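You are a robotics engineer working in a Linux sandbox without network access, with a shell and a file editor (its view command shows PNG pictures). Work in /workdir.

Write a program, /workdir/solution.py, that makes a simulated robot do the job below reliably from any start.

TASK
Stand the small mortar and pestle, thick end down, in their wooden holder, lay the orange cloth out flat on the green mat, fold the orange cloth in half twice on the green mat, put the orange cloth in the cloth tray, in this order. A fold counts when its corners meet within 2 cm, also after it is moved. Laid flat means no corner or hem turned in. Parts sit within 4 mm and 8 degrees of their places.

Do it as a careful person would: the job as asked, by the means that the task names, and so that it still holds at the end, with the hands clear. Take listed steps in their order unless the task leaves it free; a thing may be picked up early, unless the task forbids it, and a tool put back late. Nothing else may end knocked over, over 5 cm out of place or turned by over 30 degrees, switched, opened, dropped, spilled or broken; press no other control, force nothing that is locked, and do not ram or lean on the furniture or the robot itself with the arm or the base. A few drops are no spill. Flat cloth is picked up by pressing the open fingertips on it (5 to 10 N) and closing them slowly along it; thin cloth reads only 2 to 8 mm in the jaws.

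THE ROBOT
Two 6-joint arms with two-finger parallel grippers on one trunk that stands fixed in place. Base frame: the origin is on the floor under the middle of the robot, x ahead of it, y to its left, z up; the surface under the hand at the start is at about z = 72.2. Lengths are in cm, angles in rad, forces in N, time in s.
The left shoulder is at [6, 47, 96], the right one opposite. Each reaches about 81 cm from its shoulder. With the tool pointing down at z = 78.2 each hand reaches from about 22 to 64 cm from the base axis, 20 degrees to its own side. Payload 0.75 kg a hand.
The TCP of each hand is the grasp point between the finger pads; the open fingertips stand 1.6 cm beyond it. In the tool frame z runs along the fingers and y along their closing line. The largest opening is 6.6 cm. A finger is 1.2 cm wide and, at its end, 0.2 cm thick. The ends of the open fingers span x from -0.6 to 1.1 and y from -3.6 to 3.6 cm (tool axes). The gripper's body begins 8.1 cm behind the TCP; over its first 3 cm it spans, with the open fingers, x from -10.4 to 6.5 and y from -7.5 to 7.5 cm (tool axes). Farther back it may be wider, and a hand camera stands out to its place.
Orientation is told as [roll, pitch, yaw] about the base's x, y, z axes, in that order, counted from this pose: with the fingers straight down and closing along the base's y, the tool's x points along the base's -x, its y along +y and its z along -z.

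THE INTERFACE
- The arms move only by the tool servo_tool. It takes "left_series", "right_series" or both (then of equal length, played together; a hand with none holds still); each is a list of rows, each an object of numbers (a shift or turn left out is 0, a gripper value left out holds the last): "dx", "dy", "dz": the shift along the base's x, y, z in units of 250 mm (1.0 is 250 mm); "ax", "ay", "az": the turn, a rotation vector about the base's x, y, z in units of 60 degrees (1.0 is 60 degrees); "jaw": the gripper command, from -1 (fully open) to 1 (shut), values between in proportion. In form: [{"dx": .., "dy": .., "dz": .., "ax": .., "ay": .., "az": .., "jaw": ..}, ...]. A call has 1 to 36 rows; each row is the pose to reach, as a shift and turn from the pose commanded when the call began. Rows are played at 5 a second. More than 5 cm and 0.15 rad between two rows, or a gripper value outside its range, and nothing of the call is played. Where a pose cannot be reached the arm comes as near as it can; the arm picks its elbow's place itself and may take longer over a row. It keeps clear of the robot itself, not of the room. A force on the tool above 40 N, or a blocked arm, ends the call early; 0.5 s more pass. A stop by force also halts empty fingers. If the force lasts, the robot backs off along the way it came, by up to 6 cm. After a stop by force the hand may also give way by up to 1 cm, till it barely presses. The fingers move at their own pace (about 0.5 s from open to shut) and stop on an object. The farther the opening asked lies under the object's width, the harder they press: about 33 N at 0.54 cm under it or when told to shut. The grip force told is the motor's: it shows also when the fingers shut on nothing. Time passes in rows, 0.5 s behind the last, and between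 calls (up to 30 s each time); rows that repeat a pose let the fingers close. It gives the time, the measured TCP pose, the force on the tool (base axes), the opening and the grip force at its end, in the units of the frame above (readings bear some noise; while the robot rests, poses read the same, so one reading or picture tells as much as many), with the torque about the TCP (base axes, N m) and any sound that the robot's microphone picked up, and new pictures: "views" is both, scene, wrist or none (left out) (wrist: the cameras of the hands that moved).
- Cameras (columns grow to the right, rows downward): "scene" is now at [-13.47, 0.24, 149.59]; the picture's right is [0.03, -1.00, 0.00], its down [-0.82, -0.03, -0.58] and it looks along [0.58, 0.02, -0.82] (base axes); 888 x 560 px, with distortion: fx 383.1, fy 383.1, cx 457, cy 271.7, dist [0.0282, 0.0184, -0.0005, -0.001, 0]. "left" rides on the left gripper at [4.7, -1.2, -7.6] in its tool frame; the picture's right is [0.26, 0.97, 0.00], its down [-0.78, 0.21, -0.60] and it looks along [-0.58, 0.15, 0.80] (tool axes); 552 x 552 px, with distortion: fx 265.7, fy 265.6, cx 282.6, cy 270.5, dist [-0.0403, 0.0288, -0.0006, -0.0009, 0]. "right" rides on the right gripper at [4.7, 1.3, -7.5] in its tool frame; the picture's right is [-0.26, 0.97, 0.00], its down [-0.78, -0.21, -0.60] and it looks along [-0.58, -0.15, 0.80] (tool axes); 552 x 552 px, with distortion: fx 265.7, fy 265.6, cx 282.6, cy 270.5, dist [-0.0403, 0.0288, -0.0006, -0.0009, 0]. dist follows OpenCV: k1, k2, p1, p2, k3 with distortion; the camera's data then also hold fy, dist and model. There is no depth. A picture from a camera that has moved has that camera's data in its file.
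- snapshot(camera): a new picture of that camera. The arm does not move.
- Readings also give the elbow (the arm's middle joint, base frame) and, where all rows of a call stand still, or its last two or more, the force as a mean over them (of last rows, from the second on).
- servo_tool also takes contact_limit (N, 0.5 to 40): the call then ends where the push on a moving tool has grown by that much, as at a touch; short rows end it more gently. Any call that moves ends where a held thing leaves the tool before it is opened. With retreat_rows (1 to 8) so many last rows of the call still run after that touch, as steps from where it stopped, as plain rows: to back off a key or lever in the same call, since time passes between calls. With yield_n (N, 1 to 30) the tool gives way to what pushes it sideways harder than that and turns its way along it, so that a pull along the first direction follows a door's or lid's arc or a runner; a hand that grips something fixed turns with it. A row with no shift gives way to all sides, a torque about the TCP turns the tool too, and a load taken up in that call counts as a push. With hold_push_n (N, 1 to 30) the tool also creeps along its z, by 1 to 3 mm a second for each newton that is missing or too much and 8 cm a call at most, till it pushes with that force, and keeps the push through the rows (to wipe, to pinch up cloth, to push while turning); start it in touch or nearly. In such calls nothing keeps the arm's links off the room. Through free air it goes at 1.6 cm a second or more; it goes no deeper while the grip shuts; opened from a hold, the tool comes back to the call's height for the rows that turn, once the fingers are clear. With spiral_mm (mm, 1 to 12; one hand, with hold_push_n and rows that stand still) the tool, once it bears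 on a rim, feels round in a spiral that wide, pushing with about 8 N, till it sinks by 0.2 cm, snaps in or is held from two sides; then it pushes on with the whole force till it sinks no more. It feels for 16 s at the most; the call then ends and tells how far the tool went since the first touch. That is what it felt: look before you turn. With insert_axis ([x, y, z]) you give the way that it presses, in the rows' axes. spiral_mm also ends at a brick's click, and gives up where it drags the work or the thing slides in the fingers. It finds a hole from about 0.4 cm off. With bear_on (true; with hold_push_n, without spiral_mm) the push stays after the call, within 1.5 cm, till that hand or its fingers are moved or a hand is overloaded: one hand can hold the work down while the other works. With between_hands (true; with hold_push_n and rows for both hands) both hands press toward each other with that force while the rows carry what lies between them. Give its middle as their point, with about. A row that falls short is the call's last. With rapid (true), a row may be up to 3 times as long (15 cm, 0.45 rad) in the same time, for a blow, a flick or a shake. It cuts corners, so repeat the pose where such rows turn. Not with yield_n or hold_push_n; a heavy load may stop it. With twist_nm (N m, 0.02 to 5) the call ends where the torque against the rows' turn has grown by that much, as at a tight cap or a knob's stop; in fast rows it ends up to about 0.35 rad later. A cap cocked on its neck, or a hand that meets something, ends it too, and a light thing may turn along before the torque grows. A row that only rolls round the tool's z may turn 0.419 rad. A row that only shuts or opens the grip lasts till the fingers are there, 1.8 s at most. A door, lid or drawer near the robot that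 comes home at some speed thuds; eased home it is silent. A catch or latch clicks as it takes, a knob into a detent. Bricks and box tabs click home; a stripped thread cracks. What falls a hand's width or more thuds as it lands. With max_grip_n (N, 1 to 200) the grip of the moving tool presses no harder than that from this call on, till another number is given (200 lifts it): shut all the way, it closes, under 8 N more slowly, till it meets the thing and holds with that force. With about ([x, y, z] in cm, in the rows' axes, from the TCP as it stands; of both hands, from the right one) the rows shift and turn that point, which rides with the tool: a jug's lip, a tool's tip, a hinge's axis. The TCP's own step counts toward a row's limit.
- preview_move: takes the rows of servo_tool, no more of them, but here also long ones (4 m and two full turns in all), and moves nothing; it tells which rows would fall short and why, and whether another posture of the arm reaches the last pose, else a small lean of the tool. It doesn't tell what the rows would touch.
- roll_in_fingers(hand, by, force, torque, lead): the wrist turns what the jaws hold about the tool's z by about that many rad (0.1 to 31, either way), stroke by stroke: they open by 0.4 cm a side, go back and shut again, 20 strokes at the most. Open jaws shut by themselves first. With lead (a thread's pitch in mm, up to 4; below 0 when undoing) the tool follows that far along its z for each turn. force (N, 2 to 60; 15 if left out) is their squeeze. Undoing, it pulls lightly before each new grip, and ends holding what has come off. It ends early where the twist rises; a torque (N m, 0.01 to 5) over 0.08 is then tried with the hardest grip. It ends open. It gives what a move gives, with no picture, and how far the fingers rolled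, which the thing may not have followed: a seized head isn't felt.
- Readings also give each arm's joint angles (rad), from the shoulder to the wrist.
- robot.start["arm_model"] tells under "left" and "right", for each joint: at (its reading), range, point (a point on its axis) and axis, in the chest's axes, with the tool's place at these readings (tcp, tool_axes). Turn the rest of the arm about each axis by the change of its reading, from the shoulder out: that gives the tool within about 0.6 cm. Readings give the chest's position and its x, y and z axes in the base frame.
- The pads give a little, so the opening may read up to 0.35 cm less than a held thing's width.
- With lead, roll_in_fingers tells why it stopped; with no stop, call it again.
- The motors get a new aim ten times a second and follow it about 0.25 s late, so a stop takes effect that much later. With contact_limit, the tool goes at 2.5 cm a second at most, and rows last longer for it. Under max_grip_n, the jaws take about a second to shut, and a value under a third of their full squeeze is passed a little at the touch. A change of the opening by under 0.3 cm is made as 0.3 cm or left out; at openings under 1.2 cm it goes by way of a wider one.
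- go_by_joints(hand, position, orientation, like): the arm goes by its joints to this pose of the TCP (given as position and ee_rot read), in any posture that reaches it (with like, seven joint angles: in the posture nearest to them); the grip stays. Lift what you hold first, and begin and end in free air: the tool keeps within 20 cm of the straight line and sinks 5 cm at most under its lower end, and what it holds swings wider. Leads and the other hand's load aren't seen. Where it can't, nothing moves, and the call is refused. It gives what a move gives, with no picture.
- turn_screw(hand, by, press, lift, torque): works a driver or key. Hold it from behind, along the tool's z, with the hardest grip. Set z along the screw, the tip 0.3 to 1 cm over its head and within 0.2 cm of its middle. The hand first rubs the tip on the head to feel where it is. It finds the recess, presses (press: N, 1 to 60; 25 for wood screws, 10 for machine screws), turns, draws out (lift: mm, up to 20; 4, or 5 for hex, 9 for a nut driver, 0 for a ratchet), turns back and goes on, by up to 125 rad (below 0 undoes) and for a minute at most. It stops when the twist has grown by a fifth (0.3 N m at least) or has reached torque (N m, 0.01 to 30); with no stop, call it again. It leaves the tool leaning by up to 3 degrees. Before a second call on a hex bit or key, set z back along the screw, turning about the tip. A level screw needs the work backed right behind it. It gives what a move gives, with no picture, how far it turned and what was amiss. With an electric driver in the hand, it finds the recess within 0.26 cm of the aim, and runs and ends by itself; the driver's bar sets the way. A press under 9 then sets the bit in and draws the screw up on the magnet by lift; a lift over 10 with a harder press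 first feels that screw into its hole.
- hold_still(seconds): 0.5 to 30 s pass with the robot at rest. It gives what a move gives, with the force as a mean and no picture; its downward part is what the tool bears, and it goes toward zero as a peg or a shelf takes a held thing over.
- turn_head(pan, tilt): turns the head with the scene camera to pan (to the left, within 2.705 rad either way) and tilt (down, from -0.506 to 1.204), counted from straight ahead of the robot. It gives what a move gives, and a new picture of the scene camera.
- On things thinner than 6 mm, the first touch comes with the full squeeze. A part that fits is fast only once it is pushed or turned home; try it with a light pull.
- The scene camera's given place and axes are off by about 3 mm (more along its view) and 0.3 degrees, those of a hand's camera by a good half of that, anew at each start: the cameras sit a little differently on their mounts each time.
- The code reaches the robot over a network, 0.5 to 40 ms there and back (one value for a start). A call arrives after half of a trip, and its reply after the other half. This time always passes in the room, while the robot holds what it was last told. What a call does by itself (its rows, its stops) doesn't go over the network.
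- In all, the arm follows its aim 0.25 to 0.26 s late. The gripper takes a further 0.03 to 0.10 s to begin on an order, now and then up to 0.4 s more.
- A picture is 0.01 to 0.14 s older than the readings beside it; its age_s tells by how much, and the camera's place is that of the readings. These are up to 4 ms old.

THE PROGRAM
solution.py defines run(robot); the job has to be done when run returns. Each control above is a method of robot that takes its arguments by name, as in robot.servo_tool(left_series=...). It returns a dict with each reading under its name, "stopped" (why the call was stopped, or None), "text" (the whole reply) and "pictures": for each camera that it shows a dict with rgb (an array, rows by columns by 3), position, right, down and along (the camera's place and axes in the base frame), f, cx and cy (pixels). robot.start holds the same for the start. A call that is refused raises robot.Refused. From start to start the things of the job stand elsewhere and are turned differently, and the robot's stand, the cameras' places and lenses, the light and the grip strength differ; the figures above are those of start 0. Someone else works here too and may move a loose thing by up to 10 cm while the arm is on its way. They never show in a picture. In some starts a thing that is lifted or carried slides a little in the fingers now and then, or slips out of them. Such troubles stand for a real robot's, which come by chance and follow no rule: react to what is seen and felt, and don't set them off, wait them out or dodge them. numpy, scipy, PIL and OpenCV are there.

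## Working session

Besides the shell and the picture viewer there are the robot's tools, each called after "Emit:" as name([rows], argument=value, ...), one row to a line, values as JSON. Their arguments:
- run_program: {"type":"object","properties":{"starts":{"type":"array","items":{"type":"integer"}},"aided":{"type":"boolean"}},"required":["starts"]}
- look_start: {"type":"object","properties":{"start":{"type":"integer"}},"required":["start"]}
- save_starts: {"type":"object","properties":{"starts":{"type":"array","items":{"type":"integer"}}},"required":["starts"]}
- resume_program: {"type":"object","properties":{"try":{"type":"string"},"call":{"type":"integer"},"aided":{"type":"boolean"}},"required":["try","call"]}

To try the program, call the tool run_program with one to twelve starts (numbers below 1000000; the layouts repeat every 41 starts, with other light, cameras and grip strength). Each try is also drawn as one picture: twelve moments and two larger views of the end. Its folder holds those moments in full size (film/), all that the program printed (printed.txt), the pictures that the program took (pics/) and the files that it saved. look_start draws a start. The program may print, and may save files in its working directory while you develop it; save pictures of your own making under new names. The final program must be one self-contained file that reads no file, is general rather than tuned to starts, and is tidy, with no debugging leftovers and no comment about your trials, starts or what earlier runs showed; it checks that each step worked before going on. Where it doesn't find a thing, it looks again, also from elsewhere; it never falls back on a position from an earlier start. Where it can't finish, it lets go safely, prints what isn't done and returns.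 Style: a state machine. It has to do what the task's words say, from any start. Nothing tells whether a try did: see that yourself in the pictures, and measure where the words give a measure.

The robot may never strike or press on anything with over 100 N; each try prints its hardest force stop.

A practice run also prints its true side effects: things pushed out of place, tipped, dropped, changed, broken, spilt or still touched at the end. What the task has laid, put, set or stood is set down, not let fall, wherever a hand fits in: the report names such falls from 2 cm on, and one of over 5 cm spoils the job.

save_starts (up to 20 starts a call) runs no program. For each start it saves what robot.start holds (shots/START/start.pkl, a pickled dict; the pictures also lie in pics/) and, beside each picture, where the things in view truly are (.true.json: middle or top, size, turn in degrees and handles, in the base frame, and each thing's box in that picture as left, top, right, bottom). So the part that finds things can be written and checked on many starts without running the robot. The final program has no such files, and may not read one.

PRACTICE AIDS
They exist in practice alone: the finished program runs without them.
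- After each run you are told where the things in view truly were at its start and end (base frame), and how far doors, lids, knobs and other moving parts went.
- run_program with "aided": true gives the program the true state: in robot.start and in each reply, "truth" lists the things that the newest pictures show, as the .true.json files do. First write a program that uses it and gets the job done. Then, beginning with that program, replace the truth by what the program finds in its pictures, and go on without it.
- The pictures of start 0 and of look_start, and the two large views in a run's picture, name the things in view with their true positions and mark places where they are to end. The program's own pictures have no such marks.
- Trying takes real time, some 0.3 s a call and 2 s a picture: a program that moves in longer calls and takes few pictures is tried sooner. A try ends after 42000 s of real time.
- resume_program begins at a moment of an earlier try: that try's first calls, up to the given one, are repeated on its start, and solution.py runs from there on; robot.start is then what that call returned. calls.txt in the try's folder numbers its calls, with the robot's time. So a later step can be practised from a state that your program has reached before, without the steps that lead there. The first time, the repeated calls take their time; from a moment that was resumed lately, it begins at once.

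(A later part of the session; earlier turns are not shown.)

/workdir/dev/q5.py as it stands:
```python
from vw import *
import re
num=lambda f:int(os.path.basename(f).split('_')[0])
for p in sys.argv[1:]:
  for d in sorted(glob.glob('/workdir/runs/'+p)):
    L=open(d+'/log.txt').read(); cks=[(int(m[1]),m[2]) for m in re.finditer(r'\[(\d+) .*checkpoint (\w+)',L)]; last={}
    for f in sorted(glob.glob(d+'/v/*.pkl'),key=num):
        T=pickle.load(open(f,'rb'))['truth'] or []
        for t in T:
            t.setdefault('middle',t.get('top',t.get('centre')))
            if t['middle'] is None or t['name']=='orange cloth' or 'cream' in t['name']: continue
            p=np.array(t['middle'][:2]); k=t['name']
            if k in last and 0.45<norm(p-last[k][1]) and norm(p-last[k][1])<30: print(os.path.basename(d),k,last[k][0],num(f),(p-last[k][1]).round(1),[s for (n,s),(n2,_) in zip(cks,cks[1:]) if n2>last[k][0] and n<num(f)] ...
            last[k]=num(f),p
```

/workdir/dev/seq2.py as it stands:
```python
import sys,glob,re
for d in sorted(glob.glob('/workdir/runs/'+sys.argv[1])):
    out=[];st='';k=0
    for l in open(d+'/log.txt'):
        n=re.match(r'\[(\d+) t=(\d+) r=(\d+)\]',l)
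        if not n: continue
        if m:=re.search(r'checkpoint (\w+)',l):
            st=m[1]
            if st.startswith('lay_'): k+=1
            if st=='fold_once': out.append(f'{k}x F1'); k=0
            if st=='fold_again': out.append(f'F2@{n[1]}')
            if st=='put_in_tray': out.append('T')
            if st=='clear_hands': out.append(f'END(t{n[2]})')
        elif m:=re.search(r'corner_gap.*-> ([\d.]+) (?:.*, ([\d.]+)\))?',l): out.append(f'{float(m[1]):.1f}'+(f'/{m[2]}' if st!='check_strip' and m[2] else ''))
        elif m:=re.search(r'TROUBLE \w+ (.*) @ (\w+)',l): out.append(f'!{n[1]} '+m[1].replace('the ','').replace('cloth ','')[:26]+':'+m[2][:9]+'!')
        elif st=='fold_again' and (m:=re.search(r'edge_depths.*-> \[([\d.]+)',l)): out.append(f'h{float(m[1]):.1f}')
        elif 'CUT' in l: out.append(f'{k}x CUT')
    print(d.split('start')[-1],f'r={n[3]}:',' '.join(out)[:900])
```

Emit:
run_program(starts=[214,215,216,258,259,260,261,262,263,264,265,266], aided=true)

```text
start 214: the program ran to its end; ended at 1839 s after 1015 calls; force stops 0; side effects: none; picture: runs/111_start214/film.png
truly, at the start (base frame, cm): small cream mortar middle [31.2, 35.5, 73.7], turned -95.0 degrees; small cream pestle middle [24.6, 34.8, 75.5], turned -112.0 degrees; orange cloth middle [47.7, 41.5, 73.9], its own corners [[53.8, 38.5, 72.3], [44.0, 34.8, 72.1], [42.8, 40.3, 76.3], [53.7, 51.7, 72.1]], 20% lying open; green mat top [41.5, 8.0, 72.2], turned -90.0 degrees; cloth tray top [45.0, -24.5, 72.4], turned -90.0 degrees; wooden mortar holder middle [28.0, -23.5, 73.7], turned -90.0 degrees; cloth tray middle [45.0, -24.5, 73.2], turned -90.0 degrees
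truly, at the end (base frame, cm): small cream mortar middle [28.0, -19.0, 74.5], turned -93.0 degrees; small cream pestle middle [28.0, -27.9, 76.3], turned -114.0 degrees; orange cloth middle [39.9, 4.7, 72.9], its own corners [[35.2, -12.3, 72.3], [31.7, 17.1, 72.3], [36.4, 20.2, 72.3], [37.9, -7.4, 72.8]], 46% lying open; green mat top [41.5, 8.0, 72.2], turned -90.0 degrees; cloth tray top [45.0, -24.5, 72.4], turned -90.0 degrees; wooden mortar holder middle [27.9, -23.2, 73.7], turned -90.0 degrees; cloth tray middle [45.0, -24.5, 73.2], turned -90.0 degrees

start 215: the program ran to its end; ended at 1739 s after 950 calls; force stops 0; side effects: none; picture: runs/111_start215/film.png
truly, at the start (base frame, cm): small cream mortar middle [25.7, 35.1, 73.7], turned -73.0 degrees; small cream pestle middle [45.6, 34.0, 75.5], turned -92.0 degrees; orange cloth middle [40.1, 44.7, 74.1], its own corners [[46.8, 42.3, 72.5], [38.5, 37.4, 72.1], [37.8, 44.1, 79.0], [44.4, 56.1, 72.1]], 22% lying open; green mat top [41.5, 8.0, 72.2], turned -90.0 degrees; cloth tray top [45.0, -24.5, 72.4], turned -90.0 degrees; wooden mortar holder middle [28.0, -23.5, 73.7], turned -90.0 degrees; cloth tray middle [45.0, -24.5, 73.2], turned -90.0 degrees
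truly, at the end (base frame, cm): small cream mortar middle [28.1, -19.1, 74.5], turned -75.0 degrees; small cream pestle middle [28.2, -28.0, 76.3], turned -90.0 degrees; orange cloth middle [45.2, 18.8, 73.3], its own corners [[48.5, 34.0, 73.0], [49.3, 34.9, 73.3], [42.7, 17.0, 72.3], [45.2, 15.1, 72.5]], 34% lying open; green mat top [41.5, 8.0, 72.2], turned -90.0 degrees; cloth tray top [45.0, -24.5, 72.4], turned -90.0 degrees; wooden mortar holder middle [28.1, -23.3, 73.7], turned -90.0 degrees; cloth tray middle [45.0, -24.5, 73.2], turned -90.0 degrees

start 216: the program ran to its end; ended at 1947 s after 1044 calls; force stops 0; side effects: none; picture: runs/111_start216/film.png
truly, at the start (base frame, cm): small cream mortar middle [26.0, 36.5, 73.7], turned -98.0 degrees; small cream pestle middle [34.3, 55.0, 75.5], turned -49.0 degrees; orange cloth middle [47.7, 42.7, 74.0], its own corners [[52.3, 38.8, 72.2], [43.6, 35.4, 72.1], [51.7, 35.9, 77.2], [53.9, 51.6, 72.1]], 26% lying open; green mat top [41.5, 8.0, 72.2], turned -90.0 degrees; cloth tray top [45.0, -24.5, 72.4], turned -90.0 degrees; wooden mortar holder middle [28.0, -23.5, 73.7], turned -90.0 degrees; cloth tray middle [45.0, -24.5, 73.2], turned -90.0 degrees
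truly, at the end (base frame, cm): small cream mortar middle [28.0, -19.1, 74.5], turned -98.0 degrees; small cream pestle middle [28.0, -28.1, 76.3], turned -152.0 degrees; orange cloth middle [33.3, 8.2, 73.8], its own corners [[32.5, 7.9, 72.3], [39.7, 18.1, 72.3], [39.8, 17.5, 72.3], [37.2, 8.6, 72.3]], 20% lying open; green mat top [41.5, 8.0, 72.2], turned -90.0 degrees; cloth tray top [45.0, -24.5, 72.4], turned -90.0 degrees; wooden mortar holder middle [27.9, -23.4, 73.7], turned -90.0 degrees; cloth tray middle [45.0, -24.5, 73.2], turned -90.0 degrees

start 258: the program ran to its end; ended at 1267 s after 731 calls; force stops 0; side effects: none; picture: runs/111_start258/film.png
truly, at the start (base frame, cm): small cream mortar middle [22.4, 29.6, 73.7], turned -96.0 degrees; small cream pestle middle [24.2, 36.1, 75.5], turned -118.0 degrees; orange cloth middle [38.6, 37.3, 73.8], its own corners [[44.8, 34.3, 72.4], [36.8, 30.4, 72.1], [47.1, 38.0, 73.1], [42.5, 49.9, 72.2]], 25% lying open; green mat top [36.5, 3.0, 72.2], turned -90.0 degrees; cloth tray top [40.0, -29.5, 72.4], turned -90.0 degrees; wooden mortar holder middle [23.0, -28.5, 73.7], turned -90.0 degrees; cloth tray middle [40.0, -29.5, 73.2], turned -90.0 degrees
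truly, at the end (base frame, cm): small cream mortar middle [23.1, -24.1, 74.5], turned -74.0 degrees; small cream pestle middle [22.9, -33.2, 76.3], turned -119.0 degrees; orange cloth middle [39.9, -30.4, 72.8], its own corners [[31.6, -24.3, 73.1], [32.0, -23.5, 72.5], [31.5, -23.7, 72.5], [32.0, -23.3, 72.7]], 26% lying open; green mat top [36.5, 3.0, 72.2], turned -90.0 degrees; cloth tray top [40.0, -29.5, 72.4], turned -90.0 degrees; wooden mortar holder middle [23.0, -28.4, 73.7], turned -91.0 degrees; cloth tray middle [40.0, -29.5, 73.2], turned -90.0 degrees

start 259: the program ran to its end; ended at 679 s after 432 calls; force stops 0; side effects: none; picture: runs/111_start259/film.png
truly, at the start (base frame, cm): small cream mortar middle [28.1, 38.0, 73.7], turned -101.0 degrees; small cream pestle middle [28.9, 46.3, 75.5], turned 32.0 degrees; orange cloth middle [46.5, 43.6, 74.1], its own corners [[53.2, 41.7, 72.1], [46.2, 34.4, 72.1], [47.3, 39.5, 78.2], [44.9, 57.1, 72.1]], 23% lying open; green mat top [41.5, 8.0, 72.2], turned -90.0 degrees; cloth tray top [45.0, -24.5, 72.4], turned -90.0 degrees; wooden mortar holder middle [28.0, -23.5, 73.7], turned -90.0 degrees; cloth tray middle [45.0, -24.5, 73.2], turned -90.0 degrees
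truly, at the end (base frame, cm): small cream mortar middle [28.2, -19.2, 74.5], turned -101.0 degrees; small cream pestle middle [28.2, -28.3, 76.3], turned 32.0 degrees; orange cloth middle [45.4, -25.7, 72.9], its own corners [[37.2, -19.2, 72.5], [37.6, -18.9, 73.4], [38.0, -18.3, 73.4], [37.0, -19.2, 72.7]], 25% lying open; green mat top [41.5, 8.0, 72.2], turned -90.0 degrees; cloth tray top [45.0, -24.5, 72.4], turned -90.0 degrees; wooden mortar holder middle [28.2, -23.4, 73.7], turned -90.0 degrees; cloth tray middle [45.0, -24.5, 73.2], turned -90.0 degrees

start 260: the program ran to its end; ended at 600 s after 406 calls; force stops 0; side effects: none; picture: runs/111_start260/film.png
truly, at the start (base frame, cm): small cream mortar middle [25.1, 22.6, 73.7], turned -112.0 degrees; small cream pestle middle [26.8, 36.7, 75.5], turned 151.0 degrees; orange cloth middle [39.9, 27.1, 74.1], its own corners [[46.4, 26.9, 72.1], [46.1, 20.7, 72.1], [32.7, 24.3, 72.1], [40.7, 40.9, 72.2]], 23% lying open; green mat top [36.5, -7.0, 72.2], turned -90.0 degrees; cloth tray top [40.0, -39.5, 72.4], turned -90.0 degrees
truly, at the end (base frame, cm): small cream mortar middle [23.1, -33.8, 74.5], turned -127.0 degrees; small cream pestle middle [23.2, -42.8, 76.3], turned -176.0 degrees; orange cloth middle [41.0, -39.3, 72.8], its own corners [[33.0, -32.0, 73.2], [34.0, -31.6, 73.2], [34.0, -32.5, 73.4], [32.9, -32.1, 73.0]], 26% lying open; green mat top [36.5, -7.0, 72.2], turned -90.0 degrees; cloth tray top [40.0, -39.5, 72.4], turned -90.0 degrees; wooden mortar holder middle [23.1, -38.0, 73.7], turned -90.0 degrees; cloth tray middle [40.0, -39.5, 73.2], turned -90.0 degrees

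start 261: the program ran to its end; ended at 753 s after 497 calls; force stops 0; side effects: none; picture: runs/111_start261/film.png
truly, at the start (base frame, cm): small cream mortar middle [32.1, 30.8, 73.7], turned -106.0 degrees; small cream pestle middle [32.1, 43.8, 75.5], turned -51.0 degrees; orange cloth middle [45.2, 36.4, 74.3], its own corners [[51.0, 33.8, 72.1], [41.7, 29.6, 72.1], [41.5, 34.0, 79.6], [49.8, 49.9, 72.1]], 22% lying open; green mat top [41.5, 3.0, 72.2], turned -90.0 degrees; cloth tray top [45.0, -29.5, 72.4], turned -90.0 degrees; wooden mortar holder middle [28.0, -28.5, 73.7], turned -90.0 degrees; cloth tray middle [45.0, -29.5, 73.2], turned -90.0 degrees
truly, at the end (base frame, cm): small cream mortar middle [26.5, -22.4, 74.5], turned -73.0 degrees; small cream pestle middle [26.7, -31.4, 76.3], turned -83.0 degrees; orange cloth middle [46.2, -27.8, 72.8], its own corners [[39.1, -19.6, 72.9], [39.0, -19.5, 72.7], [39.4, -20.1, 73.2], [39.8, -19.6, 73.0]], 26% lying open; green mat top [41.5, 3.0, 72.2], turned -90.0 degrees; cloth tray top [45.0, -29.5, 72.4], turned -90.0 degrees; wooden mortar holder middle [26.7, -26.6, 73.7], turned -89.0 degrees; cloth tray middle [45.0, -29.5, 73.2], turned -90.0 degrees

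start 262: the program ran to its end; ended at 1852 s after 1004 calls; force stops 0; side effects: none; picture: runs/111_start262/film.png
truly, at the start (base frame, cm): small cream mortar middle [24.8, 31.3, 73.7], turned -21.0 degrees; small cream pestle middle [26.2, 41.0, 75.5], turned 66.0 degrees; orange cloth middle [40.8, 33.9, 74.3], its own corners [[47.3, 31.9, 72.1], [40.1, 25.5, 72.1], [39.6, 29.5, 78.6], [41.8, 47.0, 72.2]], 22% lying open; green mat top [36.5, -2.0, 72.2], turned -90.0 degrees; cloth tray top [40.0, -34.5, 72.4], turned -90.0 degrees; leaflet middle [71.1, 1.0, 85.3], turned 90.0 degrees; cloth tray middle [40.0, -34.5, 73.2], turned -90.0 degrees; wooden mortar holder middle [23.0, -33.5, 73.7], turned -90.0 degrees
truly, at the end (base frame, cm): small cream mortar middle [23.0, -29.1, 74.5], turned -1.0 degrees; small cream pestle middle [23.1, -38.0, 76.3], turned 92.0 degrees; orange cloth middle [40.7, -35.2, 72.8], its own corners [[33.0, -28.1, 73.5], [32.9, -27.9, 72.9], [33.1, -28.0, 73.0], [33.4, -27.6, 73.0]], 25% lying open; green mat top [36.5, -2.0, 72.2], turned -90.0 degrees; cloth tray top [40.0, -34.5, 72.4], turned -90.0 degrees; wooden mortar holder middle [23.0, -33.3, 73.7], turned -90.0 degrees; cloth tray middle [40.0, -34.5, 73.2], turned -90.0 degrees

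start 263: the program ran to its end; ended at 1914 s after 1059 calls; force stops 0; side effects: none; picture: runs/111_start263/film.png
truly, at the start (base frame, cm): small cream mortar middle [29.1, 37.8, 73.7], turned -100.0 degrees; small cream pestle middle [25.2, 54.1, 75.5], turned -85.0 degrees; orange cloth middle [40.6, 41.1, 74.1], its own corners [[46.8, 39.7, 73.5], [39.7, 32.9, 72.1], [35.5, 37.2, 75.1], [46.0, 52.9, 72.1]], 20% lying open; green mat top [41.5, 8.0, 72.2], turned -90.0 degrees; cloth tray top [45.0, -24.5, 72.4], turned -90.0 degrees; wooden mortar holder middle [28.0, -23.5, 73.7], turned -90.0 degrees; cloth tray middle [45.0, -24.5, 73.2], turned -90.0 degrees
truly, at the end (base frame, cm): small cream mortar middle [28.4, -19.3, 74.5], turned -98.0 degrees; small cream pestle middle [28.3, -28.4, 76.3], turned -85.0 degrees; orange cloth middle [34.6, 3.5, 72.7], its own corners [[42.0, 11.0, 72.4], [40.9, 11.0, 74.8], [42.2, 10.9, 73.1], [42.1, 10.4, 72.8]], 27% lying open; green mat top [41.5, 8.0, 72.2], turned -90.0 degrees; cloth tray top [45.0, -24.5, 72.4], turned -90.0 degrees; wooden mortar holder middle [28.3, -23.6, 73.7], turned -91.0 degrees; cloth tray middle [45.0, -24.5, 73.2], turned -90.0 degrees

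start 264: the program ran to its end; ended at 859 s after 541 calls; force stops 0; side effects: none; picture: runs/111_start264/film.png
truly, at the start (base frame, cm): small cream mortar middle [25.4, 37.5, 73.7], turned -101.0 degrees; small cream pestle middle [34.4, 40.6, 75.5], turned -80.0 degrees; orange cloth middle [45.5, 44.4, 74.1], its own corners [[50.1, 38.9, 72.1], [41.6, 37.5, 72.1], [41.4, 41.5, 75.8], [53.2, 55.1, 72.1]], 20% lying open; green mat top [41.5, 8.0, 72.2], turned -90.0 degrees; cloth tray top [45.0, -24.5, 72.4], turned -90.0 degrees; wooden mortar holder middle [28.0, -23.5, 73.7], turned -90.0 degrees; cloth tray middle [45.0, -24.5, 73.2], turned -90.0 degrees
truly, at the end (base frame, cm): small cream mortar middle [28.0, -19.1, 74.5], turned -90.0 degrees; small cream pestle middle [28.3, -28.2, 76.3], turned -86.0 degrees; orange cloth middle [45.4, -26.5, 72.8], its own corners [[36.6, -21.0, 72.5], [36.9, -20.0, 73.4], [37.2, -19.8, 73.3], [36.7, -20.6, 73.2]], 26% lying open; green mat top [41.5, 8.0, 72.2], turned -90.0 degrees; cloth tray top [45.0, -24.5, 72.4], turned -90.0 degrees; wooden mortar holder middle [28.1, -23.4, 73.7], turned -89.0 degrees; cloth tray middle [45.0, -24.5, 73.2], turned -90.0 degrees

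start 265: the program ran to its end; ended at 822 s after 526 calls; force stops 0; side effects: none; picture: runs/111_start265/film.png
truly, at the start (base frame, cm): small cream mortar middle [31.7, 38.6, 73.7], turned -101.0 degrees; small cream pestle middle [24.6, 43.0, 75.5], turned 28.0 degrees; orange cloth middle [49.9, 42.3, 74.0], its own corners [[54.8, 37.2, 72.1], [45.3, 35.6, 72.1], [49.2, 44.4, 76.5], [55.6, 54.3, 72.1]], 24% lying open; green mat top [41.5, 8.0, 72.2], turned -90.0 degrees; cloth tray top [45.0, -24.5, 72.4], turned -90.0 degrees; wooden mortar holder middle [28.0, -23.5, 73.7], turned -90.0 degrees; cloth tray middle [45.0, -24.5, 73.2], turned -90.0 degrees
truly, at the end (base frame, cm): small cream mortar middle [28.2, -19.4, 74.5], turned -101.0 degrees; small cream pestle middle [28.1, -28.6, 76.3], turned 18.0 degrees; orange cloth middle [45.3, -26.0, 72.9], its own corners [[36.8, -19.0, 72.5], [37.0, -19.2, 73.1], [37.6, -19.0, 73.1], [37.5, -19.4, 73.2]], 26% lying open; green mat top [41.5, 8.0, 72.2], turned -90.0 degrees; cloth tray top [45.0, -24.5, 72.4], turned -90.0 degrees; wooden mortar holder middle [28.1, -23.7, 73.7], turned -90.0 degrees; cloth tray middle [45.0, -24.5, 73.2], turned -90.0 degrees

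start 266: the program ran to its end; ended at 2026 s after 1111 calls; force stops 0; side effects: none; picture: runs/111_start266/film.png
truly, at the start (base frame, cm): small cream mortar middle [24.1, 23.9, 73.7], turned -65.0 degrees; small cream pestle middle [27.2, 35.9, 75.5], turned 177.0 degrees; orange cloth middle [41.9, 26.8, 74.2], its own corners [[48.6, 24.5, 72.1], [41.2, 18.8, 72.1], [41.8, 22.3, 78.5], [40.5, 40.5, 72.1]], 23% lying open; green mat top [36.5, -7.0, 72.2], turned -90.0 degrees; cloth tray top [40.0, -39.5, 72.4], turned -90.0 degrees
truly, at the end (base frame, cm): small cream mortar middle [23.1, -34.1, 74.5], turned -76.0 degrees; small cream pestle middle [22.9, -43.1, 76.3], turned 178.0 degrees; orange cloth middle [39.8, -41.3, 72.9], its own corners [[31.3, -35.4, 72.5], [31.6, -34.8, 73.9], [31.8, -33.8, 73.1], [31.3, -35.3, 72.7]], 26% lying open; green mat top [36.5, -7.0, 72.2], turned -90.0 degrees; cloth tray top [40.0, -39.5, 72.4], turned -90.0 degrees; wooden mortar holder middle [23.0, -38.4, 73.7], turned -90.0 degrees; cloth tray middle [40.0, -39.5, 73.2], turned -90.0 degrees
```

```bash
cd /workdir && python3 dev/seq2.py '111*'
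```

```text
214 r=4839: !48 mortar is not where it was:relay_pie! 8x F1 1.2 1.2 F2@496 h0.9 1.6/1.6 4x F1 2.2 1x F1 2.6 1x F1 1.4 0.8 F2@930 h1.5 !958 layers of slid apart:fold_agai! 3x CUT
215 r=4822: !79 mortar is not where it was:seat_piec! !561 there is no room to take c:spread! 18x F1 0.8 0.8 F2@696 h1.2 3.9/3.1 3x F1 1.1 0.5 F2@881 h0.2 1.8/1.1 1x CUT
216 r=4906: !157 pestle slipped out of fing:seat_piec! !317 a hand fell short:smooth! 8x F1 0.6 4.9 8x F1 0.7 1.3 F2@944 h0.0 1.4/1.4 0.8/1.4 T 2.1/1.5 1x CUT
258 r=3421: 4x F1 3.5 2x F1 2.0 4x F1 2.1 1x F1 1.1 1.0 F2@633 h0.0 0.8/1.2 1.0/1.2 T 1.0/1.1 END(t1264)
259 r=1762: !43 mortar is not where it was:relay_pie! 6x F1 1.0 1.1 F2@334 h0.4 1.4/1.6 0.5/1.6 T 1.6/1.5 END(t676)
260 r=1478: !76 mortar is not where it was:seat_piec! 3x F1 0.8 1.2 F2@306 h0.7 0.9/1.0 1.2/1.0 T 1.8/1.2 END(t597)
261 r=1722: 4x F1 0.7 1.0 F2@398 h0.7 0.6/0.5 0.5/0.5 T 0.7/0.9 END(t750)
262 r=4399: !47 mortar is not where it was:relay_pie! 10x F1 1.0 1.9 5x F1 0.8 1.3 F2@908 h0.7 0.6/0.9 1.1/0.9 T 0.6/0.8 END(t1849)
263 r=4895: !105 mortar is not where it was:relay_pie! 3x F1 1.9 !368 is not where it was:draw_out! !375 is not where it was:draw_out! !382 is not where it was:draw_out! !389 is not where it was:draw_out! 8x F1 2.3 7x F1 0.9 1.0 F2@1002 h0.7 3.5/2.6 0x CUT
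264 r=2244: !53 mortar slipped out of fing:relay_pie! 4x F1 0.8 1.2 F2@315 h0.0 2.0/2.0 2x F1 0.7 1.4 F2@442 h0.6 1.4/1.8 0.6/1.8 T 1.4/1.6 END(t856)
265 r=2080: !50 mortar is not where it was:relay_pie! 3x F1 0.6 1.1 F2@297 h0.6 1.8/1.2 2x F1 1.5 0.8 F2@428 h0.0 1.1/0.9 1.3/0.9 T 1.3/1.1 END(t819)
266 r=5223: 4x F1 1.5 1.6 8x F1 1.3 1.1 F2@662 h2.1 !696 layers of slid apart:fold_agai! 3x F1 0.6 1.4 F2@806 h0.3 5.4/6.3 4x F1 1.1 0.8 F2@1017 h0.2 1.4/1.8 0.8/1.8 T 1.8/1.8 END(t2023)
```

```bash
cd /workdir && grep -n -i -B6 -A3 "is not where it was" runs/111_start263/printed.txt | sed -n 12,70p | cut -c1-220; cd dev; python3 q5.py 111 | cut -c1-250 | head -20
```

```text
(no output)
```

```bash
cd /workdir && cat src/60_handle.py
```

```text
# ---------------------------------------------------------------- handling the cloth

LAYER = 0.2
BITE = 2.6
HOVER = 7.0
OVERHANG = 0.9
DEEP_OVERHANG = 2.4
PINCH_FORCE = 5.0
SLIDE_FORCE = 3.0
PRESS_DRIFT = 0.3
HEM_SLACK = 0.35
STROKE_OPENING = 1.3
NEAR_HEM_X = 27.2
NEAR_END_X = 30.0


class Pinch:
    """A hold on a hem by a tip: one fingertip presses the cloth, and its hem climbs the other as they close."""

    GAP = 0.7
    DRAWN_TO = 2.0

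    def __init__(self, hand, tip, along, out, layers, inset):
        self.hand, self.tip, self.along, self.out = hand, tip, along, out
        self.layers, self.bite, self.overhang = layers, BITE, OVERHANG
        self.hem = tip + along * inset
        self.lean, self.facing = 0.0, 1

    @property
    def opening(self):
        return self.bite + self.GAP

    @property
    def spot(self):
        """Where the fingers meet."""
        return self.hem + self.out * (self.GAP - self.DRAWN_TO)

    def posed(self, xy, z, tilt, angle=0.0):
        """The hand's pose with the hem turned by an angle and the fingers tilted toward the way out."""
        usual = -0.8 * SIDE[self.hand]
        yaw = usual + wrap(bearing(self.facing * self.along) - usual)
        return pose(xy, z, yaw + angle, turned(self.lean * self.along + tilt * self.out, angle))

    def closing(self, opening):
        """The pose in which one fingertip is on the table and the other on the pressed cloth."""
        tilt = (0.15 * self.layers - 0.05) / max(opening, 1.5)
        middle = self.spot + self.out * min(opening / 2, self.DRAWN_TO - opening / 2)
        return self.posed(middle, MAT_Z + LAYER + 0.4 * self.lean, -tilt)

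    def as_ramp(self, xy, height, opening=FULL_OPENING):
        """The pose in which the outer fingertip is in a place and its finger slopes, with the inner one above."""
        middle = self.posed(xy, MAT_Z + height, -0.55)
        across = tool_axes(middle)[:, 1]
        middle[:3] += across * np.sign(across[2]) * opening / 2
        return middle

    def lifted(self, inward, height):
        return self.posed(self.spot - inward * self.out, MAT_Z + height, 0.0)

    def nearest_poses(self):
        """How near the hand may come to the hem's other end, on the cloth and above it."""
        return [shifted(backed_off(self.closing(0.0), by), 0.6 * self.along) for by in (0, HOVER)]

    def fits(self, rig, bench, most_lean=0.5, spare=0.5):
        """Leans the hand along the hem till it reaches and has room; tells whether that worked."""
        arm = rig.arms[self.hand]
        least_lean = self.lean if self.lean > 0.1 else -most_lean
        for self.lean in sorted(np.arange(least_lean, most_lean, 0.04), key=lambda lean: abs(lean - self.lean)):
            poses = [raised(self.closing(opening), -0.3) for opening in (self.opening, self.DRAWN_TO, 0.0)]
            if all(bench.has_room(each, self.opening, spare=spare - 0.5)
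                   and arm.can_take(shifted(each, spare * arm.outward(each))) for each in poses):
                return True
        return False

    def aim(self, view, bench):
        """Moves the pinch to where a close picture shows its tip and hem."""
        tip = tip_near(view, bench, self.tip)
        if tip is not None:
            self.tip, self.hem = tip, self.hem + tip - self.tip
        self.hem = hem_near(view, bench, self.hem, self.out)


def inset_at(angle):
    """How far from a tip of this angle the inner fingertip is still on the cloth."""
    return 1.2 + BITE / np.tan(np.clip(angle, 0.8, np.pi / 2))


def squaring(pair):
    """The turn that brings two pinches abreast of each other."""
    return -bearing(left_of(pair[0].along))


def side_pinches(rig, bench, ends, layers, insets):
    """Pinches at both ends of a side that runs counter-clockwise round the cloth, left hand's first, or None."""
    way = unit(ends[1] - ends[0])
    for lean, *facings in product((0.05, 0.2, 0.28, 0.36, 0.45), (1, -1), (1, -1)):
        for hands in [HANDS] * int(way[1] < 0.2) + [HANDS[::-1]] * int(way[1] > -0.2):
            pair = sorted((Pinch(hand, tip, along, -left_of(way), layers, inset)
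                           for hand, tip, along, inset in zip(hands, ends, (way, -way), insets)),
                          key=lambda pinch: pinch.hand)
            for pinch, facing in zip(pair, facings):
                pinch.facing, pinch.lean = facing, lean
            if all(abs(pinch.closing(0.0)[3] + squaring(pair)) < 2 and pinch.fits(rig, bench) for pinch in pair) \
                    and all(map(hands_apart, product(*(pinch.nearest_poses() for pinch in pair)))):
                return pair
    return None


def astride(rig, bench, hands, places, way, z, ignoring=("cloth",)):
    """A hand and its pose at the first place, with level fingertips that close along a way and suit all places."""
    for lean, hand, half in product(sorted(0.05 * np.arange(-13, 14), key=abs), hands, (0, np.pi)):
        usual = -0.8 * SIDE[hand]
        yaw = usual + wrap(wrap(bearing(left_of(way)) - usual, np.pi) + half)
        poses = [pose(xy, z + 0.4 * abs(lean), yaw, lean * left_of(way)) for xy in places]
        if all(bench.has_room(each, FULL_OPENING, ignoring)
               and rig.arms[hand].can_take(each + pose((0, 0), -0.5, 0, tilt * way))
               for each in poses for tilt in (0.0, 0.08)):
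            return hand, poses[0]
    return None, None


def touch_down(rig, starts, opening):
    """Brings the fingertips down on the cloth."""
    far = any(norm((rig.arms[hand].goal - start)[:3]) > 9 for hand, start in starts.items())
    travel(rig, {hand: [backed_off(start, 10)] * far + [raised(start, 3.5)] for hand, start in starts.items()},
           openings=dict.fromkeys(starts, opening))
    rig.move({hand: raised(start, 0.1) for hand, start in starts.items()}, speed=6, touching=True)


def work_fingers(rig, posing, openings, force):
    """Takes pressed fingertips through a series of openings; posing gives each hand's pose for an opening."""
    end = openings[-1]
    openings = np.pad(openings, (3, 2), "edge")
    tracks = {}
    for hand, pose_at in posing.items():
        aims = rig.arms[hand].commands([pose_at(each) for each in np.r_[openings[1:], end]], pressing=True)
        tracks[hand] = [(*aim, each) for aim, each in zip(aims, openings)]
    if rig.play(tracks, hold_push_n=force):
        rig.grip(dict.fromkeys(posing, end), steps=1 + int(end))
    for hand, pose_at in posing.items():
        rig.arms[hand].goal = pose_at(end)


def hover_over(rig, bench, pinches):
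    """Brings the open hands above their pinches and aims these from there."""
    hovers = {pinch.hand: backed_off(pinch.closing(pinch.opening), HOVER) for pinch in pinches}
    travel(rig, {hand: [raised(hover, np.clip(rig.arms[hand].goal[2] - hover[2], 0, 5)), hover]
                 for hand, hover in hovers.items()}, openings=dict.fromkeys(hovers, FULL_OPENING))
    for pinch in pinches:
        pinch.aim(rig.look(pinch.hand), bench)


def take_hems(rig, bench, pinches):
    """Pinches hems and lifts them a little; a hand that comes up empty tries again with a larger bite."""
    for _ in range(4):
        hover_over(rig, bench, pinches)
        for pinch in pinches:
            if not pinch.fits(rig, bench, 0.7, spare=0.0):
                raise Trouble("there is no room to take the cloth")
        opening = pinches[0].opening
        touch_down(rig, {pinch.hand: pinch.closing(opening) for pinch in pinches}, opening)
        work_fingers(rig, {pinch.hand: pinch.closing for pinch in pinches}, np.linspace(opening, 0, 9), PINCH_FORCE)
        for pinch in pinches:
            drift = (rig.arms[pinch.hand].measured()[:2] - pinch.spot) @ pinch.along
            pinch.hem = pinch.hem + (max(drift, 0.0) + HEM_SLACK) * pinch.along
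        lifted = reachable(rig, {pinch.hand: raised(pinch.closing(0.0), 2.5) for pinch in pinches})
        for _ in range(3):
            if not rig.move(lifted, speed=8):
                break
        pinches = [pinch for pinch in pinches if not holds(rig, pinch.hand)]
        if not pinches:
            return
        for pinch in pinches:
            pinch.bite += 0.35
    raise Trouble("the fingers do not get hold of the cloth")


def take_pleat(rig, bench, outline):
    """Pinches the cloth up wherever the open fingertips find room on it, in the tray too."""
    places = places_inside(outline, 2.0, 2.0)
    places = places[np.abs(bench.gap("tray", places)) > 5]
    for xy, way in product(places[np.argsort(-depth_inside(outline, places))[:12]], CIRCLE[:60:15]):
        hand, start = astride(rig, bench, HANDS, [xy], way, bench.floor(xy) + 2 * LAYER, ("cloth", "tray"))
        if hand:
            touch_down(rig, {hand: start}, FULL_OPENING)
            work_fingers(rig, {hand: lambda opening: start}, np.linspace(FULL_OPENING, 0, 12), PINCH_FORCE)
            return carry(rig, {hand: raised(start, 8)}, speed=8)
    raise Trouble("no part of the cloth is within reach")


def gauge_holds(rig, bench, pinches, corners, usual_overhangs):
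    """Draws the cloth taut, to feel how far apart its hem lets the hands go and to see how much they have gathered."""
    taut = {pinch.hand: shifted(pinch.lifted(-1.8, 1.6), -1.3 * pinch.along) for pinch in pinches}
    rig.move(reachable(rig, taut), speed=4, touching=True)
    outline = cloth_outline(rig.look("scene"), bench)
    if outline is None:
        raise Trouble("the far hem is not in sight")
    far_corners, lengths = rectangle_of(outline)[[2, 1]], side_lengths(corners)[[2, 0]]
    for pinch, far, length, usual in zip(pinches, far_corners, lengths, usual_overhangs):
        fingers = rig.arms[pinch.hand].measured()[:2]
        gauged = np.clip(length - (fingers - far) @ pinch.out - 0.5, 0.5, 4.0)
        pinch.overhang = usual + 0.4 * (gauged - usual)
        shift = ((fingers - pinch.spot) @ pinch.along + HEM_SLACK) * pinch.along
        pinch.tip, pinch.hem = pinch.tip + shift, pinch.hem + shift


def plan_stroke(rig, bench, end, out, layers):
    """A hand, its first pose and its way for a stroke out to a place, or None if there is no room for it."""
    hands = sorted(HANDS, key=lambda hand: -SIDE[hand] * end[1])
    for way in heading(bearing(out) + np.array([0.0, 0.35, -0.35, 0.7, -0.7])):
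        middles = end - np.outer((FULL_OPENING - STROKE_OPENING / 2, FULL_OPENING / 2), way)
        hand, start = astride(rig, bench, hands, middles, way, MAT_Z + layers * LAYER)
        if hand:
            return hand, start, way
    return None


def iron(rig, bench, end, out, layers):
    """Holds the cloth down with one fingertip while the other smooths its top layer out to a place."""
    stroke = plan_stroke(rig, bench, end, out, layers)
    if stroke is None:
        return
    hand, start, way = stroke
    trailing = np.clip(0.5 - 0.9 * way @ rig.arms[hand].outward(end), 0.0, 1.05)

    def posed(opening):
        wider = opening - STROKE_OPENING
        return shifted(start, (wider / 2 + min(wider, trailing)) * way, way * 0.1 * layers / max(opening, 2.0))

    withdraw(rig, [OTHER[hand]])
    touch_down(rig, {hand: posed(STROKE_OPENING)}, STROKE_OPENING)
    work_fingers(rig, {hand: posed}, np.linspace(STROKE_OPENING, FULL_OPENING, 10), SLIDE_FORCE)
    travel(rig, {hand: raised(shifted(rig.arms[hand].goal, -trailing * way), 3.5)})


def press_tip(rig, bench, tip, out):
    """Presses the top layer's tip down on the folded cloth with the shut fingers, coming from inside."""
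    hand, down = astride(rig, bench, HANDS, [tip - 0.5 * out], out, MAT_Z + 4 * LAYER)
    if hand:
        withdraw(rig, [OTHER[hand]])
        travel(rig, {hand: down + pose(-out, 4)}, openings={hand: 0.0})
        rig.move({hand: [down + pose(-out, 1.5), raised(down, 0.1)]}, speed=4, touching=True)
        rig.grip({hand: 0.0}, steps=6, hold_push_n=SLIDE_FORCE)
        travel(rig, {hand: raised(down, 4)}, speed=6)


def carry(rig, paths, speed=14.0):
    """Moves hands that hold the cloth, and makes sure that they still do."""
    paths = reachable(rig, paths)
    for _ in range(3):
        stopped = rig.move(paths, speed=speed)
        if not all(holds(rig, hand) for hand in paths):
            raise Trouble("the cloth slipped out of the fingers")
        if not stopped:
            return
        hand = next(iter(paths))
        nearest = np.argmin(norm(np.array(paths[hand])[:, :3] - rig.arms[hand].goal[:3]))
        paths = {hand: path[nearest:] for hand, path in paths.items()}
    raise Trouble(stopped)


def draw_taut(rig, pinches):
    """Takes the hands, which are abreast, apart step by step till the cloth between them holds them back."""
    def part(by):
        travel(rig, {hand: shifted(arm.goal, (0, by * SIDE[hand])) for hand, arm in rig.arms.items()}, touching=True)
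        for pinch in pinches:
            pinch.hem = pinch.hem - by * pinch.along
        return sum(SIDE[hand] * (arm.goal - arm.measured())[1] for hand, arm in rig.arms.items())

    free = part(HEM_SLACK)
    for _ in range(10):
        held_back = part(0.6) - free
        if held_back > 0.5 or norm(pinches[0].spot - pinches[1].spot) > CLOTH_SIDE:
            break
    part(-held_back / 2 - 0.15)


def take_both_layers(rig, bench, corners):
    """Takes the near end of the once folded cloth by both corners, and returns the pinches.

    The right hand lifts the closed corner till the hems are taut, and the left slips a finger under both of them.
    """
    ahead = forward_of(corners)
    opened = Pinch("left", corners[3], -left_of(ahead), -ahead, 2, 3.6)
    closed = Pinch("right", corners[0], left_of(ahead), -ahead, 2, 1.5)
    opened.lean, closed.lean, closed.facing = 0.25, 0.26, -1
    take_hems(rig, bench, [closed])
    closed.lean = 0.45
    carry(rig, {"right": closed.lifted(0.5, 2.8)}, speed=8)
    hover_over(rig, bench, [opened])
    tip = opened.tip
    drawn = ((tip - closed.tip) @ opened.along + side_lengths(corners)[3]) * opened.along
    for height in np.arange(4.6, 12.6, 0.85):
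        carry(rig, {"right": closed.lifted(0.7 * height - 1, height)}, speed=8)
        tip = tip_near(rig.look("left"), bench, tip)
        if tip is None:
            raise Trouble("the open corner is not in sight")
        if (tip - opened.tip) @ opened.along > 1.05:
            break
    beside = tip + opened.along * 0.31 * ((rig.arms["right"].goal[:2] - tip) @ opened.along)
    before, under = beside - ahead, beside + ahead * ((opened.hem - beside) @ ahead + DEEP_OVERHANG)
    opened.tip, opened.hem, opened.overhang = opened.tip - drawn, opened.hem - drawn, DEEP_OVERHANG
    travel(rig, {"left": [opened.as_ramp(before - opened.along, 5), opened.as_ramp(before, 2.5),
                          opened.as_ramp(before, 0.6)]}, speed=8)
    travel(rig, {"left": opened.as_ramp(under, 0.6)}, speed=5)
    carry(rig, {"right": [closed.lifted(1.5, 4.5), closed.lifted(1.0, 2.5)]}, speed=8)
    travel(rig, {"left": opened.as_ramp(opened.hem + (DEEP_OVERHANG + 0.3) * ahead, 0.6)}, speed=5)
    shut = opened.as_ramp(opened.hem + DEEP_OVERHANG * ahead, 0.8, 0.0)
    rig.move({"left": shut}, openings={"left": 0.0}, least_time=2)
    rig.grip({"left": 0.0}, steps=2)
    gauge_holds(rig, bench, (opened, closed), corners, (2.1, 1.0))
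    gauge_layers(rig.look("left"), bench, opened)
    carry(rig, {pinch.hand: pinch.lifted(5.0, 10.0 - pinch.overhang) for pinch in (opened, closed)}, speed=8)
    if left_behind(rig.look("left"), opened):
        raise Trouble("one layer of the cloth was left behind")
    return opened, closed


def gauge_layers(view, bench, pinch):
    """Sees where the sides of two held layers run, and makes sure that they still lie on each other."""
    side = hem_near(view, bench, pinch.spot - 3 * pinch.along - 1.2 * pinch.out, -pinch.along)
    apart = edge_depths(view, side, np.array([-pinch.along, pinch.out]))[0]
    if apart > 1.35:
        raise Trouble("the layers of the cloth slid apart")
    pinch.tip = pinch.tip + ((side - pinch.tip) @ pinch.along + 0.4 * apart) * pinch.along
    pinch.overhang += 0.42 * (4.35 - (pinch.hem - side) @ pinch.along)


def left_behind(view, pinch):
    """Whether cloth still lies where a lifted hem has been."""
    places = pinch.hem + np.mgrid[-3:0:0.2, -3:4:0.2].reshape(2, -1).T @ [pinch.out, pinch.along]
    return np.sum(sample(warmth(view), view.pixels_at(places, MAT_Z)) > 0.3) > 15


def drop_hems(rig, hands, way):
    """Opens the fingers just above the table and strokes the upright hems over, so that they fall flat."""
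    starts = {hand: rig.arms[hand].goal for hand in hands}
    rig.move(reachable(rig, {hand: shifted(start, 0.5 * way) for hand, start in starts.items()}),
             openings=dict.fromkeys(hands, 1.6))
    stroke = pose((BITE + 1.4) * way, 0.25, 0.0, 0.1 * way)
    rig.move(reachable(rig, {hand: start + stroke for hand, start in starts.items()}), speed=6)


def slip_out(rig, way):
    """Lifts the upper of the tilted fingers and draws the lower from under the hems, which sink flat."""
    starts = {hand: arm.goal for hand, arm in rig.arms.items()}
    travel(rig, {hand: start + pose(-0.55 * way, 0.55) for hand, start in starts.items()},
           openings=dict.fromkeys(HANDS, 1.6), least_time=0.6)
    travel(rig, {hand: start + pose(3 * way, 1.8) for hand, start in starts.items()}, speed=5)


def laying_curve(run, drop):
    """Ways gone and heights left along which a hanging cloth comes down stretched."""
    shares = np.linspace(0, 1, 9)
    return zip(run * shares, drop * (1 - shares ** 1.25) ** 0.8)


def slide(rig, bench, outline, middle, goal, angle):
    """Slides the cloth under two fingertips so that its middle comes to the goal, turned by an angle."""
    spots = places_inside(outline, 2.6, 0.7) - middle
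    furthest = bench.mat[0] + MAT_HALF[0] + 1 - norm(outline - middle).max()
    detour = min(0.0, furthest - (middle[0] + goal[0]) / 2) * min(1.0, abs(angle)) * AHEAD
    lead = 0.5 * unit(goal - middle) * AHEAD * (abs(angle) < 0.2)
    shares = np.linspace(0, 1, 7)
    middles = middle + np.outer(shares, goal - middle) + np.outer(np.sin(np.pi * shares), detour)

    def path_of(hand, lean, skew):
        arm = rig.arms[hand]
        way = SIDE[hand] * heading(np.pi / 2 - angle / 2 + skew) + lead
        for spot in spots[np.argsort(0.1 * norm(spots) - spots @ way)]:
            places = np.array([at + turned(spot, share * angle) for at, share in zip(middles, shares)])
            if norm(places - arm.shoulder[:2]).max() < 67 and places[:, 0].min() > DECK_X + 5:
                path = [arm.within_reach(pose(xy, MAT_Z + 2 * LAYER, yaw, lean * arm.outward(xy)))
                        for xy, yaw in zip(places, (shares - 0.5) * angle - 0.8 * SIDE[hand])]
                if all(bench.has_room(each, 0.0) for each in path):
                    return path
        return None

    for lean, skew in product((0.3, 0.55, 0.8), (0.0, 0.9, -0.9)):
        paths = {hand: path_of(hand, lean, skew) for hand in HANDS}
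        if all(paths.values()) and all(map(hands_apart, zip(*paths.values()))):
            break
    else:
        raise Trouble("the hands cannot slide the cloth from where it lies")
    shut = dict.fromkeys(HANDS, 0.0)
    touch_down(rig, {hand: path[0] for hand, path in paths.items()}, 0.0)
    rig.grip(shut, steps=2, hold_push_n=SLIDE_FORCE)
    taut = {hand: [shifted(each, -PRESS_DRIFT * rig.arms[hand].outward(each)) for each in path[1:]]
            for hand, path in paths.items()}
    rig.move(taut, speed=8, touching=True, hold_push_n=SLIDE_FORCE)
    withdraw(rig)


def twirl(rig, bench, middle, goal, angle):
    """Slides the folded cloth to the goal under the right hand's open fingertips, and turns it there."""
    arm = rig.arms["right"]
    yaw, z = bearing(arm.outward(middle)), bench.floor(middle) + 3 * LAYER
    stations = (middle, 0.0), (goal, 0.2), (goal, 1.0)
    path = reachable(rig, {"right": [pose(xy, z, yaw + share * angle) for xy, share in stations]})
    touch_down(rig, {"right": path["right"][0]}, FULL_OPENING)
    rig.grip({"right": FULL_OPENING}, steps=2, hold_push_n=SLIDE_FORCE)
    rig.move(path, speed=8, touching=True, hold_push_n=SLIDE_FORCE)
```

```bash
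cd /workdir && ls runs/111_start263 | head; cat dev/seq2.py | head -30; grep -n "is not where it was" src/*.py
```

```text
calls.txt
ck
film
film.png
log.txt
pics
printed.txt
solution.py
trace.txt
v
import sys,glob,re
for d in sorted(glob.glob('/workdir/runs/'+sys.argv[1])):
    out=[];st='';k=0
    for l in open(d+'/log.txt'):
        n=re.match(r'\[(\d+) t=(\d+) r=(\d+)\]',l)
        if not n: continue
        if m:=re.search(r'checkpoint (\w+)',l):
            st=m[1]
            if st.startswith('lay_'): k+=1
            if st=='fold_once': out.append(f'{k}x F1'); k=0
            if st=='fold_again': out.append(f'F2@{n[1]}')
            if st=='put_in_tray': out.append('T')
            if st=='clear_hands': out.append(f'END(t{n[2]})')
        elif m:=re.search(r'corner_gap.*-> ([\d.]+) (?:.*, ([\d.]+)\))?',l): out.append(f'{float(m[1]):.1f}'+(f'/{m[2]}' if st!='check_strip' and m[2] else ''))
        elif m:=re.search(r'TROUBLE \w+ (.*) @ (\w+)',l): out.append(f'!{n[1]} '+m[1].replace('the ','').replace('cloth ','')[:26]+':'+m[2][:9]+'!')
        elif st=='fold_again' and (m:=re.search(r'edge_depths.*-> \[([\d.]+)',l)): out.append(f'h{float(m[1]):.1f}')
        elif 'CUT' in l: out.append(f'{k}x CUT')
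    print(d.split('start')[-1],f'r={n[3]}:',' '.join(out)[:900])
src/45_stand.py:76:        raise Trouble(f"the {piece.name} is not where it was")
src/50_cloth.py:157:        raise Trouble("the cloth is not where it was")
```

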